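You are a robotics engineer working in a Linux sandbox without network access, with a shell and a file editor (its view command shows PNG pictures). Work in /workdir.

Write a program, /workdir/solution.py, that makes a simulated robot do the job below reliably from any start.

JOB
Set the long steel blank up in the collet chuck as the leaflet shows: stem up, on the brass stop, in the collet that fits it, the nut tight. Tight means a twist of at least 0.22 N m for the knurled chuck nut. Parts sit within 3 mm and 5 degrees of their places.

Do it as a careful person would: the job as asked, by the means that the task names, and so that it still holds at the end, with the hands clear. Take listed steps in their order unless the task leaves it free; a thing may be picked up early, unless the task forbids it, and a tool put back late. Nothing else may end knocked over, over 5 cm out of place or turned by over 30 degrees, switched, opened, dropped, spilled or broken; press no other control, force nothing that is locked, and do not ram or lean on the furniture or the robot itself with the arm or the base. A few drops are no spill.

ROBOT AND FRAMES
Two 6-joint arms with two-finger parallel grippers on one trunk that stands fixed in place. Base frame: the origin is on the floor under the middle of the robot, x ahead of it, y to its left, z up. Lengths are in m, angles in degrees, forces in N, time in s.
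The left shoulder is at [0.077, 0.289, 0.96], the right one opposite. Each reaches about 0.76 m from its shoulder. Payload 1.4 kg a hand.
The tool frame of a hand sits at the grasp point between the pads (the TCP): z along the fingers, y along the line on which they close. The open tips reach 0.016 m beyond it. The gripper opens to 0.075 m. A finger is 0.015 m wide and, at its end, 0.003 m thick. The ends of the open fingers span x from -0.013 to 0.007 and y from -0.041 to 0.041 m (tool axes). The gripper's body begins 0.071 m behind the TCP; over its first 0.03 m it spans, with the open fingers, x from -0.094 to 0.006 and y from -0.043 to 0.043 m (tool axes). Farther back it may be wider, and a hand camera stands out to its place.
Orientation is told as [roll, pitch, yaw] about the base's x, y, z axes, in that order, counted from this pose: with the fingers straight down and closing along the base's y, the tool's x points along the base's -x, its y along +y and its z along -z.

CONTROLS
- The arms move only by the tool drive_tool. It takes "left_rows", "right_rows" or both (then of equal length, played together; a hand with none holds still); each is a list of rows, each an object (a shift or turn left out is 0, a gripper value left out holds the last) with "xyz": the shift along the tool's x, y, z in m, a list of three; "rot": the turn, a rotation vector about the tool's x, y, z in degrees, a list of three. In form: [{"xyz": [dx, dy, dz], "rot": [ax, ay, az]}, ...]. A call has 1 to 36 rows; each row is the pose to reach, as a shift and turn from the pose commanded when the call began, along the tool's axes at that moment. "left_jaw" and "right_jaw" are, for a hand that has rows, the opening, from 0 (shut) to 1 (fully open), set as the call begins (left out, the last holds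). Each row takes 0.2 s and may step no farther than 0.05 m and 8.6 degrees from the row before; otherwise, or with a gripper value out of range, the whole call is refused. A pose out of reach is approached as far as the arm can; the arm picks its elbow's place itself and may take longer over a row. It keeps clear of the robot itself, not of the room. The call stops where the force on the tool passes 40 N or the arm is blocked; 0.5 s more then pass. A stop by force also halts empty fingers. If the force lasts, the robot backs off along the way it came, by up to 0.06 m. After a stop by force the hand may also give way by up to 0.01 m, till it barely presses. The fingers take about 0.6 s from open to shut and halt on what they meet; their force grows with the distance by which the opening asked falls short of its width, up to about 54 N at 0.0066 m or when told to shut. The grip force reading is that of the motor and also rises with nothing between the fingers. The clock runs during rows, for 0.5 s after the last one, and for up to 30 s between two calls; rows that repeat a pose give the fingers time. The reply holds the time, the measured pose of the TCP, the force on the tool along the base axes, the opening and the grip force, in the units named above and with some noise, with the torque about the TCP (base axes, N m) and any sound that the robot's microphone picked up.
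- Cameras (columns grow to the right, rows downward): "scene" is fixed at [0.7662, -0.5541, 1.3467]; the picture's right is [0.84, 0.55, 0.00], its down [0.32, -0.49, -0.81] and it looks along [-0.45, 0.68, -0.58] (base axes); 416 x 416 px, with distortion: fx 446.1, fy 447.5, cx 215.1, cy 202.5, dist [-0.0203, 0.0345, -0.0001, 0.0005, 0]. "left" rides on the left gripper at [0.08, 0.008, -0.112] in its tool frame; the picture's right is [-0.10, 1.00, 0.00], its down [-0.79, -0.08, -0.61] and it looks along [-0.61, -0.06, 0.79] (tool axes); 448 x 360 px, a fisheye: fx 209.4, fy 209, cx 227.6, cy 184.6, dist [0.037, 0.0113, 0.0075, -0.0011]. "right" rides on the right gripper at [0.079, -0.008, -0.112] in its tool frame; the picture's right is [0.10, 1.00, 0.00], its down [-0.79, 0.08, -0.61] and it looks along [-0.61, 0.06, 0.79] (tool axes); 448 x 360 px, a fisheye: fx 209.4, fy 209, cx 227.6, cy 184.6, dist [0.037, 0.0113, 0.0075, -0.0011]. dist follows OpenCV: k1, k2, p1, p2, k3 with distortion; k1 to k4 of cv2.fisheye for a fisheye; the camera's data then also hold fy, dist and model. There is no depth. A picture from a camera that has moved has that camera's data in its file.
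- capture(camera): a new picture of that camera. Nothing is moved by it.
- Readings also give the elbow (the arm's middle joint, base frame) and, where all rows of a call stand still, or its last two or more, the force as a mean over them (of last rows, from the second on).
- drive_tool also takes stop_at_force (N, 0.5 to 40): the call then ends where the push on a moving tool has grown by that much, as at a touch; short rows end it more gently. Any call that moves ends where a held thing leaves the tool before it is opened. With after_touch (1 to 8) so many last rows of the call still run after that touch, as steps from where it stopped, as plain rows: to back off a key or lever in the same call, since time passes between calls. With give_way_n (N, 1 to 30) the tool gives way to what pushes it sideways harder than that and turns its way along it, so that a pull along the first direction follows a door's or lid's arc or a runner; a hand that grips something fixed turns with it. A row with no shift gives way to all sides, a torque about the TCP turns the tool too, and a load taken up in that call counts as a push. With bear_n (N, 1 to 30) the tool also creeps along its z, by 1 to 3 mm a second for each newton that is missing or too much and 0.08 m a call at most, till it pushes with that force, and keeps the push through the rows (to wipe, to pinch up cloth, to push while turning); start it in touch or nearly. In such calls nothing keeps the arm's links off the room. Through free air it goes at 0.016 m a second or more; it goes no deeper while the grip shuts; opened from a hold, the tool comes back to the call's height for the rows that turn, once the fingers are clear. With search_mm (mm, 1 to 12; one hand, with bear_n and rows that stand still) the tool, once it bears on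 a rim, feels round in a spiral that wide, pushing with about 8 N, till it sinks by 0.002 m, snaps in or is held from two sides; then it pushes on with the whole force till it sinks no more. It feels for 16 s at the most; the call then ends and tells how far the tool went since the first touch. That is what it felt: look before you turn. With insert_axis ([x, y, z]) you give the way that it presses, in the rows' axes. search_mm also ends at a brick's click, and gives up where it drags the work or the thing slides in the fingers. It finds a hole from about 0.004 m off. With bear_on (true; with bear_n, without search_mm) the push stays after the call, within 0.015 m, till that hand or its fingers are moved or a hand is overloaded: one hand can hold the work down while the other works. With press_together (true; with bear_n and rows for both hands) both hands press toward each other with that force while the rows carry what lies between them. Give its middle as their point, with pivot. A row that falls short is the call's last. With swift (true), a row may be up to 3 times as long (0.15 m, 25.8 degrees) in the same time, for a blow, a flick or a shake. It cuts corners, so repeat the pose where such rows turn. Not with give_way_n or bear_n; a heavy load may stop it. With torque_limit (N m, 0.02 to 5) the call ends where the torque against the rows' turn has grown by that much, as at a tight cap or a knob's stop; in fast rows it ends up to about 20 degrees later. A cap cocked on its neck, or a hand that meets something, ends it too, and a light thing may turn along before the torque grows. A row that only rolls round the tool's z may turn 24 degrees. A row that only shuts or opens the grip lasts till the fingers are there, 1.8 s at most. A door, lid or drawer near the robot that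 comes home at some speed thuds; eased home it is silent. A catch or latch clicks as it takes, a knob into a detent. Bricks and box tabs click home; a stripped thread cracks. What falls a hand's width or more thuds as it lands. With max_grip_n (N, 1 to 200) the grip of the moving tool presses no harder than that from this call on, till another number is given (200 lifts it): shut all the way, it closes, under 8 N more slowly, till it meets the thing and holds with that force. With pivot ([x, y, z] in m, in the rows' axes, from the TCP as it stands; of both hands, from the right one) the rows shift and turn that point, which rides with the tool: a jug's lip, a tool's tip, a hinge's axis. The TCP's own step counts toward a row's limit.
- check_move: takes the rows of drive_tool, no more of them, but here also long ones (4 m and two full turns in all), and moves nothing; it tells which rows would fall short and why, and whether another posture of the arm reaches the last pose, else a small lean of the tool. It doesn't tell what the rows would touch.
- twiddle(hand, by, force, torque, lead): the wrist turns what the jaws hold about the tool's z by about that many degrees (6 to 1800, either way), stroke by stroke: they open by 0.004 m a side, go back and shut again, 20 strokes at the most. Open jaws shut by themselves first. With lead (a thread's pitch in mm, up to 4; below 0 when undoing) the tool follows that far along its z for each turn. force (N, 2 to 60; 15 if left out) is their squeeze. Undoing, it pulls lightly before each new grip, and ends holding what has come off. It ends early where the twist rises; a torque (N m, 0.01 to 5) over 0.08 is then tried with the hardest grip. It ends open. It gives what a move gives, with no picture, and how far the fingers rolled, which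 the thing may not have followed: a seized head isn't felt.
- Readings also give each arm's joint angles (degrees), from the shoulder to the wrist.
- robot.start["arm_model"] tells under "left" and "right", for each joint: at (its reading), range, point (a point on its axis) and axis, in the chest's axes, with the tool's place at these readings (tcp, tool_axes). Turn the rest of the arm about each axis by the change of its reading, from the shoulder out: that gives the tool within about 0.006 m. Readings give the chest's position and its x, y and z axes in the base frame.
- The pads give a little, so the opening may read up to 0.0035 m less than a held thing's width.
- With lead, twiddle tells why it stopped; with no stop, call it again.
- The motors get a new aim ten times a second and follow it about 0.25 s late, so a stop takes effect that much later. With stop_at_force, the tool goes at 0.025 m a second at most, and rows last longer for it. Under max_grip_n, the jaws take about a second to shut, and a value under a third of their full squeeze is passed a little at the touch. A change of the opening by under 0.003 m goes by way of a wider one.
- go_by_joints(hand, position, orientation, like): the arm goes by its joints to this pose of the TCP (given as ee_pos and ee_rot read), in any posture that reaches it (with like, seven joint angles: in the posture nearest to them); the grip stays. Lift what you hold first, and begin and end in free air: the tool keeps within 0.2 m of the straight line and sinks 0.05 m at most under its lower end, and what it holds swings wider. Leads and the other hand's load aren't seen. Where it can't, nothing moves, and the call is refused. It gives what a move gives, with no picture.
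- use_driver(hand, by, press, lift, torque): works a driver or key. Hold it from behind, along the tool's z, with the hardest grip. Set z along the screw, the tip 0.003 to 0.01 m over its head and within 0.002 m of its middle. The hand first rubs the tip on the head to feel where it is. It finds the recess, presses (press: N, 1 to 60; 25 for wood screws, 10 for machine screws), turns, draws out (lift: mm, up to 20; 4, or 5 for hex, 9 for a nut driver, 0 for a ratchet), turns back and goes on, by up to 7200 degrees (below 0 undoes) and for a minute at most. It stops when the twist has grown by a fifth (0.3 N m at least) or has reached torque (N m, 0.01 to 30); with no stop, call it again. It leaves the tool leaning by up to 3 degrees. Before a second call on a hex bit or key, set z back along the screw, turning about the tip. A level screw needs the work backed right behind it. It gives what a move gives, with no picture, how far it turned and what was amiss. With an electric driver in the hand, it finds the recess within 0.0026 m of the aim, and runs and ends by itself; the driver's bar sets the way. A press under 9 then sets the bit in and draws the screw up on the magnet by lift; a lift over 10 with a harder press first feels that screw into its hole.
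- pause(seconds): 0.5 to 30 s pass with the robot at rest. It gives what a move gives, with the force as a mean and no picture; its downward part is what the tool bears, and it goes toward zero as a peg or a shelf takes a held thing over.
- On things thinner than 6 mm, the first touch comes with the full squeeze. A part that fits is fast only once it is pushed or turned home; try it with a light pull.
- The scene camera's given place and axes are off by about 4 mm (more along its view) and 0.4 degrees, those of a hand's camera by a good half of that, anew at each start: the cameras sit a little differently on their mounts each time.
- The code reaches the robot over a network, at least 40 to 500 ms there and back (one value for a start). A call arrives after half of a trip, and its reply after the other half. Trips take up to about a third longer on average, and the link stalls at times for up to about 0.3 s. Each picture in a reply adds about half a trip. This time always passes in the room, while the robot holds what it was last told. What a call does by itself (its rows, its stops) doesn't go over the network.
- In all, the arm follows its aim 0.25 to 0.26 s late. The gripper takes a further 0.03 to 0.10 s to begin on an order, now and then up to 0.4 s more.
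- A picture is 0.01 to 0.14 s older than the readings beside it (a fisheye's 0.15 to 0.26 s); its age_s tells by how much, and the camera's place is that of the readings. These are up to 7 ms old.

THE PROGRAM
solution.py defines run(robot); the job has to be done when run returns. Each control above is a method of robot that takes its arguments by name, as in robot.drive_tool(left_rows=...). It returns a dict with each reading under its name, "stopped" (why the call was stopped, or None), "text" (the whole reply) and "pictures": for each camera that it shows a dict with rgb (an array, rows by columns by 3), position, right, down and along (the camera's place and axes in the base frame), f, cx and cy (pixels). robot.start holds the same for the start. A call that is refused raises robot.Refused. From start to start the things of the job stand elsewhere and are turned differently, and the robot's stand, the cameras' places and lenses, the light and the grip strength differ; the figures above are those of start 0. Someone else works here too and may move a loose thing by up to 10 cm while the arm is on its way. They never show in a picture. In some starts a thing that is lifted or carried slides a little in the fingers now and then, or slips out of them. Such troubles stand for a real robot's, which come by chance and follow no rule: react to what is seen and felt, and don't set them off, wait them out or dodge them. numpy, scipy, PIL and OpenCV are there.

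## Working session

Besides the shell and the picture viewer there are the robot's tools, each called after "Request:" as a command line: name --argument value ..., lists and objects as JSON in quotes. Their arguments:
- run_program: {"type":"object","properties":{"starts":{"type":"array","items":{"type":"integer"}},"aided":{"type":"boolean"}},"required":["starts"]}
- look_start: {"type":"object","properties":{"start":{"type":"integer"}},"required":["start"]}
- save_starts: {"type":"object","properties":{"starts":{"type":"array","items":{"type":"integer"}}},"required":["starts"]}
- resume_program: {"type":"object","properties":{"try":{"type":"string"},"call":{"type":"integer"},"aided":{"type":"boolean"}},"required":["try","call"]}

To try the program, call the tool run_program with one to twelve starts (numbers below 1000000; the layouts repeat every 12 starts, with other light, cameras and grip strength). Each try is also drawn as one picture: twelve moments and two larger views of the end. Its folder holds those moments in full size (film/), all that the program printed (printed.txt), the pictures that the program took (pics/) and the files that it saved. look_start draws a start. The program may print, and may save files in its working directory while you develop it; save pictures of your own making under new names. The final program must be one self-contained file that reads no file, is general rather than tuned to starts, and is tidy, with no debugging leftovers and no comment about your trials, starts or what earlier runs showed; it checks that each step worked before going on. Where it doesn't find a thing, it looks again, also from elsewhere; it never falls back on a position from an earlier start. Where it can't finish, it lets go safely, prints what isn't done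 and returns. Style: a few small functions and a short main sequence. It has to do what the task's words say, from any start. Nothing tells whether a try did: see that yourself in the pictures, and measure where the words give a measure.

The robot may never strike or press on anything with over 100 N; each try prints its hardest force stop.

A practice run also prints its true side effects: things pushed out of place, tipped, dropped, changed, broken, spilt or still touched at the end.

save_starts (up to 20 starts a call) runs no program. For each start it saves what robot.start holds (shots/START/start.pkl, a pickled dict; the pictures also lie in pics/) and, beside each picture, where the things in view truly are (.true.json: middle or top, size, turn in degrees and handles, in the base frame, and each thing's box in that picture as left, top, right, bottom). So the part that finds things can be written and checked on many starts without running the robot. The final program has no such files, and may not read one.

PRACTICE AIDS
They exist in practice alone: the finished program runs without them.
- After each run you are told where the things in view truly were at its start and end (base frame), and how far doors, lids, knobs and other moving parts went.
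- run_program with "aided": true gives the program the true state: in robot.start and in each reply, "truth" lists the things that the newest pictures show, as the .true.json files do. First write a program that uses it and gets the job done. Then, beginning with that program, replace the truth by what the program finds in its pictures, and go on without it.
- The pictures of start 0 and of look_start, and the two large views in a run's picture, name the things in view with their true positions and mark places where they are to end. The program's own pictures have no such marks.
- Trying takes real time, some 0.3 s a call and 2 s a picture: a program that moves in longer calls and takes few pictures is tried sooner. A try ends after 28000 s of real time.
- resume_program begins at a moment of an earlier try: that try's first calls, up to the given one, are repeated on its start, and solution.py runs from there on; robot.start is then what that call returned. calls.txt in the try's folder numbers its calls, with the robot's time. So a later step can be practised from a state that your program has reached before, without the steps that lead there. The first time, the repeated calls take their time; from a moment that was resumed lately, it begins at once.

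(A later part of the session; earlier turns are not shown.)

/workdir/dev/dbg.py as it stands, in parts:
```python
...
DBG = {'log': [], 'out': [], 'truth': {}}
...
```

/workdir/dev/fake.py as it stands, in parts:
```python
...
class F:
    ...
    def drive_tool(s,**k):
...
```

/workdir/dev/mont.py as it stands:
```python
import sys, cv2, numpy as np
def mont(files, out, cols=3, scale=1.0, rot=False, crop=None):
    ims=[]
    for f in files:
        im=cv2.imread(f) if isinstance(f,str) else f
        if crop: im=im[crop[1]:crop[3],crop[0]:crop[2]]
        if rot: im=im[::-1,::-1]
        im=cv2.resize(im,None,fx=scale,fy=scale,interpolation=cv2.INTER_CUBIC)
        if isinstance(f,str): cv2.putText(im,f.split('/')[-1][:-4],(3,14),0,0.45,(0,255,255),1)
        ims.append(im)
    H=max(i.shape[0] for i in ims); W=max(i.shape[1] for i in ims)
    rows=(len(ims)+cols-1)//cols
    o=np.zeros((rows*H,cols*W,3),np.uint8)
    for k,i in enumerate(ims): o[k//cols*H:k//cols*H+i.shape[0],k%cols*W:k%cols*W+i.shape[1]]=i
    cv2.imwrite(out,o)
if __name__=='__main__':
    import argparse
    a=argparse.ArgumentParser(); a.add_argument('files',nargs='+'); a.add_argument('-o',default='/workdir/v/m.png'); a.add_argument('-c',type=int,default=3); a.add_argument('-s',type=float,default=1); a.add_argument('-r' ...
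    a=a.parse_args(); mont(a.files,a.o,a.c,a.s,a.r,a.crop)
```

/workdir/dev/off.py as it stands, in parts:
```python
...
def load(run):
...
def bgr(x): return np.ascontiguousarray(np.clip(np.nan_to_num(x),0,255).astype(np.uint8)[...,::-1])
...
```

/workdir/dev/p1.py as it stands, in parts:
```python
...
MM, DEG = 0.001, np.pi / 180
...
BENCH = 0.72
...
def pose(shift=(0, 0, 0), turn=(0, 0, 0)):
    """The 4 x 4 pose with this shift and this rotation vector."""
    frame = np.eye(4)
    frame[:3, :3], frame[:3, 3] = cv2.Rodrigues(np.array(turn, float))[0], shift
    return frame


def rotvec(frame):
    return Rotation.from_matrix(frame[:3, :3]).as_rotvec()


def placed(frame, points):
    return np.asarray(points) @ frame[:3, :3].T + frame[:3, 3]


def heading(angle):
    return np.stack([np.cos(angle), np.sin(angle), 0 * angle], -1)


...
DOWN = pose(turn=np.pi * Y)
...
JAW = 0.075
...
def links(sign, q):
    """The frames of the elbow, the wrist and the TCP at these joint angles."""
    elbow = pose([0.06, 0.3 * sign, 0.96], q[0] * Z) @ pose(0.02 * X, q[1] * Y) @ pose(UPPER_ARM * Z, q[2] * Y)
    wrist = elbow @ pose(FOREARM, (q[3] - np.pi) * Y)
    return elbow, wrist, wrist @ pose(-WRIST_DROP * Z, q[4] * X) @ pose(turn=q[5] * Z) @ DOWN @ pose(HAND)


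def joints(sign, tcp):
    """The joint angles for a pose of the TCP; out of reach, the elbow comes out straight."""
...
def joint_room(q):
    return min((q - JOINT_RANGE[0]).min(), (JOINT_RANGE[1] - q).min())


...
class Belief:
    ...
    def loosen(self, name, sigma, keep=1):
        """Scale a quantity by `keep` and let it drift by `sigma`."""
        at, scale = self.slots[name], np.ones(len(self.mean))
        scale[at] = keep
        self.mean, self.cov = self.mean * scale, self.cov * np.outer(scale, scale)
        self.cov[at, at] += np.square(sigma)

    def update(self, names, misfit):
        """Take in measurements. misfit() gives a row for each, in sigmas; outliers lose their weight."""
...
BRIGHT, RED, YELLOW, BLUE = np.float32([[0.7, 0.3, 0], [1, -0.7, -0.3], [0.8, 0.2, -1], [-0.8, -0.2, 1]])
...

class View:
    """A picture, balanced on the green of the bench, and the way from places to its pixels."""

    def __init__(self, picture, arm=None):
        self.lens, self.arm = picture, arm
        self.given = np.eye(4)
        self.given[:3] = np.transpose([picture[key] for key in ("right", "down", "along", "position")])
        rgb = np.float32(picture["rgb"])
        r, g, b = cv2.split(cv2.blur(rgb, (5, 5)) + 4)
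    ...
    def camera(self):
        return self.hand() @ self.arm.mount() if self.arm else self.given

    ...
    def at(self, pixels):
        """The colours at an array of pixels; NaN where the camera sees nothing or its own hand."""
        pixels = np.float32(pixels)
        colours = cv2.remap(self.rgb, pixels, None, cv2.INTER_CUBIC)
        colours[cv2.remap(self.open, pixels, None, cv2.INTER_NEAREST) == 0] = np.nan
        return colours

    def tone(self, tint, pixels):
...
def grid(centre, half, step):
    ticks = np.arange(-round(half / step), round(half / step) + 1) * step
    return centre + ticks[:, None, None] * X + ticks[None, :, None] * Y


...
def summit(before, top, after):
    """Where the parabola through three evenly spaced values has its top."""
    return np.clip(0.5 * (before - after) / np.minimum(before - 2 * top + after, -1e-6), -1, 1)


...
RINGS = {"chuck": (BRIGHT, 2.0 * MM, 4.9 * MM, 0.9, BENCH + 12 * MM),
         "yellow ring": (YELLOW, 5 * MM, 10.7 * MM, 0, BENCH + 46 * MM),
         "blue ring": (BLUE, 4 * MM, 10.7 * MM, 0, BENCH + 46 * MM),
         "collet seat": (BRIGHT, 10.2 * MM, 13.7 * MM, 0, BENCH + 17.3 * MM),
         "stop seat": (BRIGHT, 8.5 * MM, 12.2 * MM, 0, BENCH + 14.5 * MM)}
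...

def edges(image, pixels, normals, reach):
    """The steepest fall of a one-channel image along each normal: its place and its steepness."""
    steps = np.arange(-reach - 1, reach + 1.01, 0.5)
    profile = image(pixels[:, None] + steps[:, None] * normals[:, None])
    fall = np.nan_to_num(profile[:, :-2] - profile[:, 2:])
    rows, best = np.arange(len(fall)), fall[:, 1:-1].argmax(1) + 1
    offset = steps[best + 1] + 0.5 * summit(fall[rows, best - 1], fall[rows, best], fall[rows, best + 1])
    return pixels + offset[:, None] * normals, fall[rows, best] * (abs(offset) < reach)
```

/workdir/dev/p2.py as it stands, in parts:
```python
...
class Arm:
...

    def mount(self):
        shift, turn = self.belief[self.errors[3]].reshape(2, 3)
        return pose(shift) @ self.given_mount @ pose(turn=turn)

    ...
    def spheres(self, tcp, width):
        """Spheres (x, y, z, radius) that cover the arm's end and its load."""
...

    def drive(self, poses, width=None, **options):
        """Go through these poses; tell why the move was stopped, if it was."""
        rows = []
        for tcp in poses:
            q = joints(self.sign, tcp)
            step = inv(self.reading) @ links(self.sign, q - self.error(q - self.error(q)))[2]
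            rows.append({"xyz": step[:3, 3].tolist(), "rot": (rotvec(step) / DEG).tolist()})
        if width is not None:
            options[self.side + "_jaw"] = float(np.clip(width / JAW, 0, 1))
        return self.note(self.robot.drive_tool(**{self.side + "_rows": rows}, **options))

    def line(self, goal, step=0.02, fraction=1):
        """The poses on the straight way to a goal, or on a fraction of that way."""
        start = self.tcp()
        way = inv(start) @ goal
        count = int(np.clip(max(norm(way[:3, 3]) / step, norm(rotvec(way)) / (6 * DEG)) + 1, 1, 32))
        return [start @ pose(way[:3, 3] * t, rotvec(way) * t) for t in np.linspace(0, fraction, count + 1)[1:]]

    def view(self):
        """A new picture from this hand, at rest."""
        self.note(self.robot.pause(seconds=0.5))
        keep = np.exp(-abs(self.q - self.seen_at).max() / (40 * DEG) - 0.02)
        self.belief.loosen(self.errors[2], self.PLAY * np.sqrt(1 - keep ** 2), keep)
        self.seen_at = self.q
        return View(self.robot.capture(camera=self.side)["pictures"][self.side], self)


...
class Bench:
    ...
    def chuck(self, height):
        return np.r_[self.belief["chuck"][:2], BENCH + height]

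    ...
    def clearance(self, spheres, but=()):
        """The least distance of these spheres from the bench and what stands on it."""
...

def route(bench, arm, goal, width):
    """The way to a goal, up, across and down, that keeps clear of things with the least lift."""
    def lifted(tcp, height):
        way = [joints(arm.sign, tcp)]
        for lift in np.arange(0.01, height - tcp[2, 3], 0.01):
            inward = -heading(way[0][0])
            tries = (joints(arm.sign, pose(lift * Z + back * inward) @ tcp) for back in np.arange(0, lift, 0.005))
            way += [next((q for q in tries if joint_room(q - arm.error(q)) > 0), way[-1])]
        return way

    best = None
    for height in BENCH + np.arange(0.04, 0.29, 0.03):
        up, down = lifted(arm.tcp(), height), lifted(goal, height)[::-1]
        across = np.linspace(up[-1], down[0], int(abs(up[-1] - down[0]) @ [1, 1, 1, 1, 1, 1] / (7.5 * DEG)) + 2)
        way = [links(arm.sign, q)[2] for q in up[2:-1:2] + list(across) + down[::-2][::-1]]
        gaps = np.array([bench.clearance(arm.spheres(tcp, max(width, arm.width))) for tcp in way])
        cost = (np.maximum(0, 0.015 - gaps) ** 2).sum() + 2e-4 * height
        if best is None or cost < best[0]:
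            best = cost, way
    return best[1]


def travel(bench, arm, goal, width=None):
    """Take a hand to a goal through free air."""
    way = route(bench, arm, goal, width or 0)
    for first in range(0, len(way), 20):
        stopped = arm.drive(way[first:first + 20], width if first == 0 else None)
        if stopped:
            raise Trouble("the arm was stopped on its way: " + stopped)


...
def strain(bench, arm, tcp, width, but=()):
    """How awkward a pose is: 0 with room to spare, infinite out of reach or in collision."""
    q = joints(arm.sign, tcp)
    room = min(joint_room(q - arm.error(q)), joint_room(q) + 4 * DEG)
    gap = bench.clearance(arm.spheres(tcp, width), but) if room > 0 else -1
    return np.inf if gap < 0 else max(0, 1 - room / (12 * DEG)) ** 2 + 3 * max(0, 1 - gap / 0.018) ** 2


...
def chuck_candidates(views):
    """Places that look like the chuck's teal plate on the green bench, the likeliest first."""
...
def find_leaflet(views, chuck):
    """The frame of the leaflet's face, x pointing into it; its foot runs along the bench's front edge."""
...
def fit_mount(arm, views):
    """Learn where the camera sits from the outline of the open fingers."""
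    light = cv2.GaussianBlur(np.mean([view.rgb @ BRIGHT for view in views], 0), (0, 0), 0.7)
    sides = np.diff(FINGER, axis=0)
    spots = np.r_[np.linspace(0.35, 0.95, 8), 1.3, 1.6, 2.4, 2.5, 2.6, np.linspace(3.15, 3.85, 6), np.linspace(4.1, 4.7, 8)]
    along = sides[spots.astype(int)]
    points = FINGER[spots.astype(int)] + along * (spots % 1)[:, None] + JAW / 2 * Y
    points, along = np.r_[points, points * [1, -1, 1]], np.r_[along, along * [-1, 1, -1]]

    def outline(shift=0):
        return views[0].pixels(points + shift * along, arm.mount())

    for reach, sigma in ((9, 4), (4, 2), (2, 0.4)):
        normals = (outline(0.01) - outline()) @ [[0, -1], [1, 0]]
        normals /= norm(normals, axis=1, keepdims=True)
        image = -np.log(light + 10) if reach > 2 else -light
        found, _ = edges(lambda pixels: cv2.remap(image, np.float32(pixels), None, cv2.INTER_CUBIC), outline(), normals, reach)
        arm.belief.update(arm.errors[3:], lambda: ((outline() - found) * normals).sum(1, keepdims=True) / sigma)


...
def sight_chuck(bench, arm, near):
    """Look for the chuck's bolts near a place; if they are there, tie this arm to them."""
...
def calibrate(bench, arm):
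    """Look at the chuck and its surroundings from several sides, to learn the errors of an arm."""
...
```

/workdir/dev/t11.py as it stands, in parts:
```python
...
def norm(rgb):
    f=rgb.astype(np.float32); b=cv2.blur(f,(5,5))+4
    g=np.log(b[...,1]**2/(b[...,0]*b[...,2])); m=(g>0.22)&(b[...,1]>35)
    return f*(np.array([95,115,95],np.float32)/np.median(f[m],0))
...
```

```bash
cd /workdir/dev; python - <<'E'
s=open('p1.py').read()
s=s.replace('''def heading(angle):''','''def unit(vectors):
    return vectors / (norm(vectors, axis=-1, keepdims=True) + 1e-12)


def heading(angle):''')
s=s.replace('''class View:''','''def is_brass(r, g, b):
    return (r > 1.4 * b) & (g > 1.4 * b) & (g > 0.65 * r)


def is_red(r, g, b):
    return (r > 1.12 * g) & (r - g > 3.5 * (g - b)) & (r > 1.15 * b) & (r > 60)


def is_black(r, g, b):
    return (r < 64) & (g < 60) & (g < 1.12 * r + 5)


def is_plastic(r, g, b):
    return (r > 1.6 * g) & (g > 1.4 * b) | (b > 1.8 * r) & (b > 1.4 * g)


class View:''')
s=s.replace('''        pixels = np.float32(pixels)
        colours = cv2.remap(self.rgb, pixels, None, cv2.INTER_CUBIC)
        colours[cv2.remap(self.open, pixels, None, cv2.INTER_NEAREST) == 0] = np.nan
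        return colours
''','''        table = np.float32(pixels).reshape(len(pixels), -1, 2)
        colours = cv2.remap(self.rgb, table, None, cv2.INTER_CUBIC)
        colours[cv2.remap(self.open, table, None, cv2.INTER_NEAREST) == 0] = np.nan
        return colours.reshape(*np.shape(pixels)[:-1], 3)
''')
s=s[:s.index('def edges')]+'''def edges(image, pixels, normals, reach):
    """The steepest fall of an image along each normal, or of a colour image the steepest change: place, steepness."""
    steps = np.arange(-reach - 1.5, reach + 1.51, 0.5)
    profile = image(pixels[:, None] + steps[:, None] * normals[:, None])
    fall = profile[:, :-4] + profile[:, 1:-3] - profile[:, 3:-1] - profile[:, 4:]
    fall = (fall if fall.ndim == 2 else norm(fall, axis=2)) / 3
    rows, best = np.arange(len(fall)), np.nan_to_num(fall[:, 1:-1]).argmax(1) + 1
    offset = steps[best + 2] + 0.5 * summit(fall[rows, best - 1], fall[rows, best], fall[rows, best + 1])
    return pixels + np.nan_to_num(offset)[:, None] * normals, np.where(abs(offset) < reach, fall[rows, best], 0)


def outline(view, frame, solid, count=48):
    """Points of a convex solid evenly along its outline in a view, and the outward normals there."""
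    pixels = view.pixels(placed(frame, solid))
    hull = cv2.convexHull(np.float32(pixels), returnPoints=False)[:, 0]
    hull = np.r_[hull, hull[0]]
    sides = np.diff(pixels[hull], axis=0)
    run = np.r_[0, np.cumsum(norm(sides, axis=1))]
    spots = (np.arange(count) + 0.5) * run[-1] / count
    points = np.transpose([np.interp(spots, run, column) for column in solid[hull].T])
    return points, unit(sides[np.searchsorted(run, spots) - 1] @ [[0, -1], [1, 0]])
'''
open('p1.py','w').write(s)

s=open('p2.py').read()
a=s.index('    PLAY = '); b=s.index('    def mount(self)')
s=s[:a]+'''    PLAY = np.array([0.07, 0.06, 0.06, 0.1, 0.1, 0.12]) * DEG
    BACKLASH = 0.127 * DEG

    def __init__(self, robot, belief, side):
        self.robot, self.belief, self.side, self.sign = robot, belief, side, 1 if side == "left" else -1
        self.errors = [side + kind for kind in (" offsets", " sag", " play", " mount", " shoulder")]
        sigmas = (np.array([1.2, 1.8, 1.5, 2.5, 2.5, 2.5]) * DEG, np.full(3, 0.2 * DEG), self.PLAY,
                  np.array([2.2, 1.5, 2.4, 3, 3, 3]) * MM, np.array([6, 6, 2]) * MM)
        for name, sigma in zip(self.errors, sigmas):
            belief.put(name, 0 * sigma, sigma)
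        self.q = np.zeros(6)
        self.note(robot.start)
        self.given_mount = inv(self.reading) @ View(robot.start["pictures"][side]).given
        self.seen_at, self.calibrated, self.load = self.q, False, np.zeros((0, 4))

    def note(self, reply, swings=()):
        """Keep the readings of a reply. The first joint trails its motor, which came by way of `swings`."""
        turn = Rotation.from_euler("xyz", reply[self.side + "_ee_rot"], degrees=True).as_rotvec()
        self.reading = pose(reply[self.side + "_ee_pos"], turn) @ DOWN
        q, swing = joints(self.sign, self.reading), self.q[0]
        for motor in [motor for motor in swings if abs(motor - q[0]) > 0.5 * DEG] + [q[0]]:
            swing = np.clip(swing, motor - self.BACKLASH, motor + self.BACKLASH)
        self.q, self.width = np.r_[swing, q[1:]], reply[self.side + "_grip_width"]
        self.force = np.array(reply.get(self.side + "_mean force", reply[self.side + "_contact_force"]))
        self.torque = np.array(reply[self.side + "_wrist_torque"])
        return reply["stopped"]

    def error(self, q):
        """How far the joints truly are from these readings: offsets, play, and sag and slack under gravity."""
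        offsets, sag, play = (self.belief[name] for name in self.errors[:3])
        levers = np.sin(np.cumsum(q[1:4]))
        slack = self.BACKLASH * np.tanh([14 * levers[2], -6 * q[4]])
        return offsets + play + np.r_[0, (sag + 0.33 * DEG) * levers, 0, 0] + np.r_[0, 0, 0, slack, 0]

    def tcp(self, q=None):
        q = self.q if q is None else q
        return pose(self.belief[self.errors[4]]) @ links(self.sign, q + self.error(q))[2]

    def readings_at(self, tcp):
        q = joints(self.sign, pose(-self.belief[self.errors[4]]) @ tcp)
        return q - self.error(q - self.error(q))

    def room(self, tcp):
        """How far the joints are from their limits at a pose."""
        q = self.readings_at(tcp)
        return min(joint_room(q), joint_room(q + self.error(q)) + 6 * DEG)

'''+s[b:]
a=s.index('    def drive(self'); b=s.index('    def line(self')
s=s[:a]+'''    def drive(self, poses, width=None, **options):
        """Go through these poses; tell why the move was stopped, if it was."""
        way = np.array([self.readings_at(tcp) for tcp in poses])
        steps = [inv(links(self.sign, self.q)[2]) @ links(self.sign, q)[2] for q in way]
        rows = [{"xyz": step[:3, 3].tolist(), "rot": (rotvec(step) / DEG).tolist()} for step in steps]
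        if width is not None:
            options[self.side + "_jaw"] = float(np.clip(width / JAW, 0, 1))
        return self.note(self.robot.drive_tool(**{self.side + "_rows": rows}, **options), way[:, 0])

'''+s[b:]
s=s.replace("(40 * DEG) - 0.02)","(30 * DEG) - 0.06)")
a=s.index('def route('); b=s.index('def travel(')
s=s[:a]+'''def route(bench, arm, goal, width):
    """The way to a goal, up, across and down, that keeps clear of things with the least lift."""
    def ascent(tcp):
        way, inward = [tcp], -heading(arm.readings_at(tcp)[0])
        for lift in np.arange(0.01, BENCH + 0.28 - tcp[2, 3], 0.01):
            tries = (pose(lift * Z + back * inward) @ tcp for back in np.arange(0, lift, 0.005))
            way += [next((raised for raised in tries if arm.room(raised) > 0), way[-1])]
        return way[::2]

    best, ascents = None, (ascent(arm.tcp()), ascent(goal))
    for height in BENCH + np.arange(0.04, 0.29, 0.03):
        up, down = (way[:1] + [tcp for tcp in way[1:] if tcp[2, 3] < height] for way in ascents)
        ends = arm.readings_at(up[-1]), arm.readings_at(down[-1])
        across = np.linspace(*ends, int(abs(ends[1] - ends[0]).sum() / (7.5 * DEG)) + 2)
        way = up[1:] + [arm.tcp(q) for q in across[1:-1]] + down[::-1]
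        gaps = np.array([bench.clearance(arm.spheres(tcp, max(width, arm.width))) for tcp in way])
        cost = (np.maximum(0, 0.015 - gaps) ** 2).sum() + 2e-4 * height
        if best is None or cost < best[0]:
            best = cost, way
    return best[1]


'''+s[b:]
s=s.replace('''    q = joints(arm.sign, tcp)
    room = min(joint_room(q - arm.error(q)), joint_room(q) + 4 * DEG)
''','''    room = arm.room(tcp)
''')
s=s.replace('''    def outline(shift=0):
        return views[0]''','''    def pixels(shift=0):
        return views[0]''')
s=s.replace('''        normals = (outline(0.01) - outline()) @ [[0, -1], [1, 0]]
        normals /= norm(normals, axis=1, keepdims=True)
''','''        normals = unit(pixels(0.01) - pixels()) @ [[0, -1], [1, 0]]
''').replace("edges(lambda pixels: cv2.remap(image, np.float32(pixels), None, cv2.INTER_CUBIC), outline()","edges(lambda at: cv2.remap(image, np.float32(at), None, cv2.INTER_CUBIC), pixels()").replace("((outline() - found)","((pixels() - found)")
open('p2.py','w').write(s)
E
cat > p3.py <<'E'


# ---------------------------------------------------------------- the parts

class Part:
    """A turned part. Its frame lies at its foot, z along its axis; sizes are given in mm."""

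    def __init__(self, belief, name, radius, length, grip, stand, fill, *looks):
        self.belief, self.name, self.fill, self.looks = belief, name, fill, looks
        self.radius, self.length, self.grip, self.stand = radius * MM, length * MM, grip * MM, stand * MM
        self.anchor = self.holder = None

    def put(self, frame, shift, turn, holder=None):
        """Take the part to be at this pose, give or take these shifts (mm) and turns (degrees) about its grip."""
        self.anchor, self.holder = inv(holder.tcp()) @ frame if holder else frame, holder
        self.belief.put(self.name, np.zeros(6), np.r_[np.multiply(shift, MM), np.multiply(turn, DEG), 0])

    def frame(self):
        frame = self.anchor @ pose(self.grip * Z) @ pose(*self.belief[self.name].reshape(2, 3)) @ pose(-self.grip * Z)
        return self.holder.tcp() @ frame if self.holder else frame


def make_parts(belief):
    return (Part(belief, "stop", 8.5, 30, 24, 0, 0.9, (is_brass, YELLOW, [(7.5, 0), (8.5, 1), (8.5, 29), (7.5, 30)])),
            Part(belief, "collet", 13, 36, 32, 0, 0.35, (is_red, RED, [(12.3, 26), (12.8, 29.5), (10.2, 36)])),
            Part(belief, "blank", 6, 85, 57, 10, 0.65, (is_black, -BRIGHT, [(2.5, 65), (2.5, 85)]),
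                 (is_white, BRIGHT, [(9.5, 0), (9.5, 15)])),
            Part(belief, "nut", 21, 26, 13, 0, 0.85, (is_black, -BRIGHT, [(21, 0), (21, 21.5), (17, 26)])))


def likeness(view, part, places, axis=Z):
    """For each of these places: how much the view looks like the part there, and how much of it is in sight."""
    sight = places - view.camera()[:3, 3]
    side = unit(np.cross(axis, sight))
    ahead = np.cross(axis, side) * np.sign(sight @ axis)[..., None]
    axes, like, seen = np.stack([ahead, side, axis + 0 * side], -2), 0, 0
    for test, _, profile in part.looks:
        (radius, high), low = np.max(profile, 0), profile[0][1]
        angles = np.arange(12) * 30 * DEG
        heights = np.interp(np.cos(angles), [-0.7, 0.7], [low, high])[:, None] * Z
        inner = np.r_[0.7 * radius * heading(angles) + 0.85 * heights + 0.15 * heights.mean(0)]
        outer = (radius + 5) * heading(angles) + heights + 3 * np.cos(angles)[:, None] * Z
        colours = view.at(view.pixels(places[..., None, :] + np.r_[inner, outer] * MM @ axes))
        holds, hidden = test(*np.moveaxis(colours + 4, -1, 0)), np.isnan(colours[..., 0])
        inside, outside = (holds[..., half].sum(-1) / (12.01 - hidden[..., half].sum(-1)) for half in np.s_[:12, 12:])
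        like = like + np.minimum(inside / part.fill, 1) * (1 - outside) ** 2 / len(part.looks)
        seen = seen + (1 - hidden.mean(-1)) ** 2 / len(part.looks)
    return like, seen


def run(robot):
    pass
E
cat p1.py p2.py p3.py dbg.py > ../solution.py
cat >> off.py <<'E'
TN={'stop':'depth stop','collet':'red-ringed collet','blank':'long steel blank','nut':'knurled chuck nut'}
def truth(L,upto=None):
    T={}
    for n,kw,r in L[:upto]: T.update({t['name']:t for t in r.get('truth',[])})
    return T
def recal(run,n=8):
    b,V,L=load(run); scene=V[0]; near=next(chuck_candidates([scene])); b.leaflet=find_leaflet([scene],near); S.DBG['log']=[[0,0,{}]]
    for k in range(1,len(V),8):
        W=V[k:k+8]; arm=W[0].arm
        if k>n or arm.calibrated or len(W)<8: break
        it=iter(W)
        def view():
            v=next(it); arm.q=v.q; keep = np.exp(-abs(arm.q - arm.seen_at).max() / (30 * DEG) - 0.06); b.belief.loosen(arm.errors[2], arm.PLAY*[2,1,1,1,1,1] * np.sqrt(1 - keep ** 2), keep); arm.seen_at=arm.q; return v
        arm.view=view; t=S.travel; S.travel=lambda *a:None; va=S.vantage; S.vantage=lambda *a:1
        S.sight_chuck(b,arm,near); S.calibrate(b,arm); S.travel=t; S.vantage=va
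    return b,V,L
E
cat > t18.py <<'E'
from off import *
import time
tiles=[]
for run in ('009_start3','009_start4','009_start6','009_start10','010_start11','011_start8'):
    b,V,L=recal(run); T=truth(L); out=run+' '+str([n[:1]+n[-4] for n in RINGS if n in b.belief])
    P=grid(b.chuck(0)+.08*b.leaflet[:3,0]*[1,1,0],.33,.004); t=time.time()
    for part in make_parts(b.belief):
        places=P+part.stand*Z; R=np.array([likeness(v,part,places) for v in b.views]); sc=(R[:,0]*R[:,1]).sum(0)/(R[:,1].sum(0)+.7)
        sc*=placed(inv(b.leaflet),places)[...,0]<0
        tiles.append(bgr(np.dstack([sc*300]*3)))
        best=places[np.unravel_index(sc.argmax(),sc.shape)]; second=sc[norm(places-best,axis=2)>.04].max()
        ij=np.unravel_index(sc.argmax(),sc.shape)
        out+=f" | {part.name} {sc.max():.2f}/{second:.2f} n{R[:,1][:,ij[0],ij[1]].sum():.1f} {((best[:2]-T[TN[part.name]]['centre'][:2])*1000).round()}"
    print(out,round(time.time()-t,1))
mont(tiles,'/workdir/v/m.png',8,1.3)
E
python t18.py
```

```text
009_start3 ['ch', 'br', 'cs', 'ss'] | stop 0.63/0.46 n2.5 [9. 5.] | collet 0.88/0.34 n5.2 [3. 1.] | blank 0.48/0.39 n4.0 [6. 1.] | nut 0.90/0.40 n6.4 [-0.  4.] 2.4
009_start4 ['ch', 'yr', 'br', 'cs', 'ss'] | stop 0.84/0.42 n8.0 [ 5. -2.] | collet 0.87/0.58 n7.8 [ 4. -2.] | blank 0.61/0.40 n4.9 [ 8. -4.] | nut 0.83/0.46 n5.8 [11. -2.] 2.3
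009_start6 ['ch', 'yr', 'br', 'cs', 'ss'] | stop 0.90/0.43 n7.3 [-12.  -2.] | collet 0.91/0.54 n7.4 [-12.  -0.] | blank 0.55/0.43 n5.9 [-14.  -5.] | nut 0.75/0.44 n4.7 [-11.   2.] 2.4
009_start10 ['ch', 'br', 'cs', 'ss'] | stop 0.83/0.42 n4.0 [7. 1.] | collet 0.83/0.44 n3.3 [ 6. -1.] | blank 0.66/0.41 n6.6 [10.  1.] | nut 0.84/0.42 n3.6 [6. 4.] 2.5
010_start11 ['ch', 'yr', 'br', 'ss'] | stop 0.85/0.50 n7.3 [-8.  6.] | collet 0.89/0.57 n7.0 [-6.  6.] | blank 0.60/0.44 n5.8 [-3.  9.] | nut 0.88/0.42 n8.0 [-9.  8.] 2.4
011_start8 ['ch', 'br', 'cs', 'ss'] | stop 0.85/0.45 n5.1 [-2. -4.] | collet 0.79/0.37 n4.5 [-2. -6.] | blank 0.47/0.46 n4.2 [ 1. -5.] | nut 0.87/0.40 n5.3 [-10.  -7.] 2.6
```

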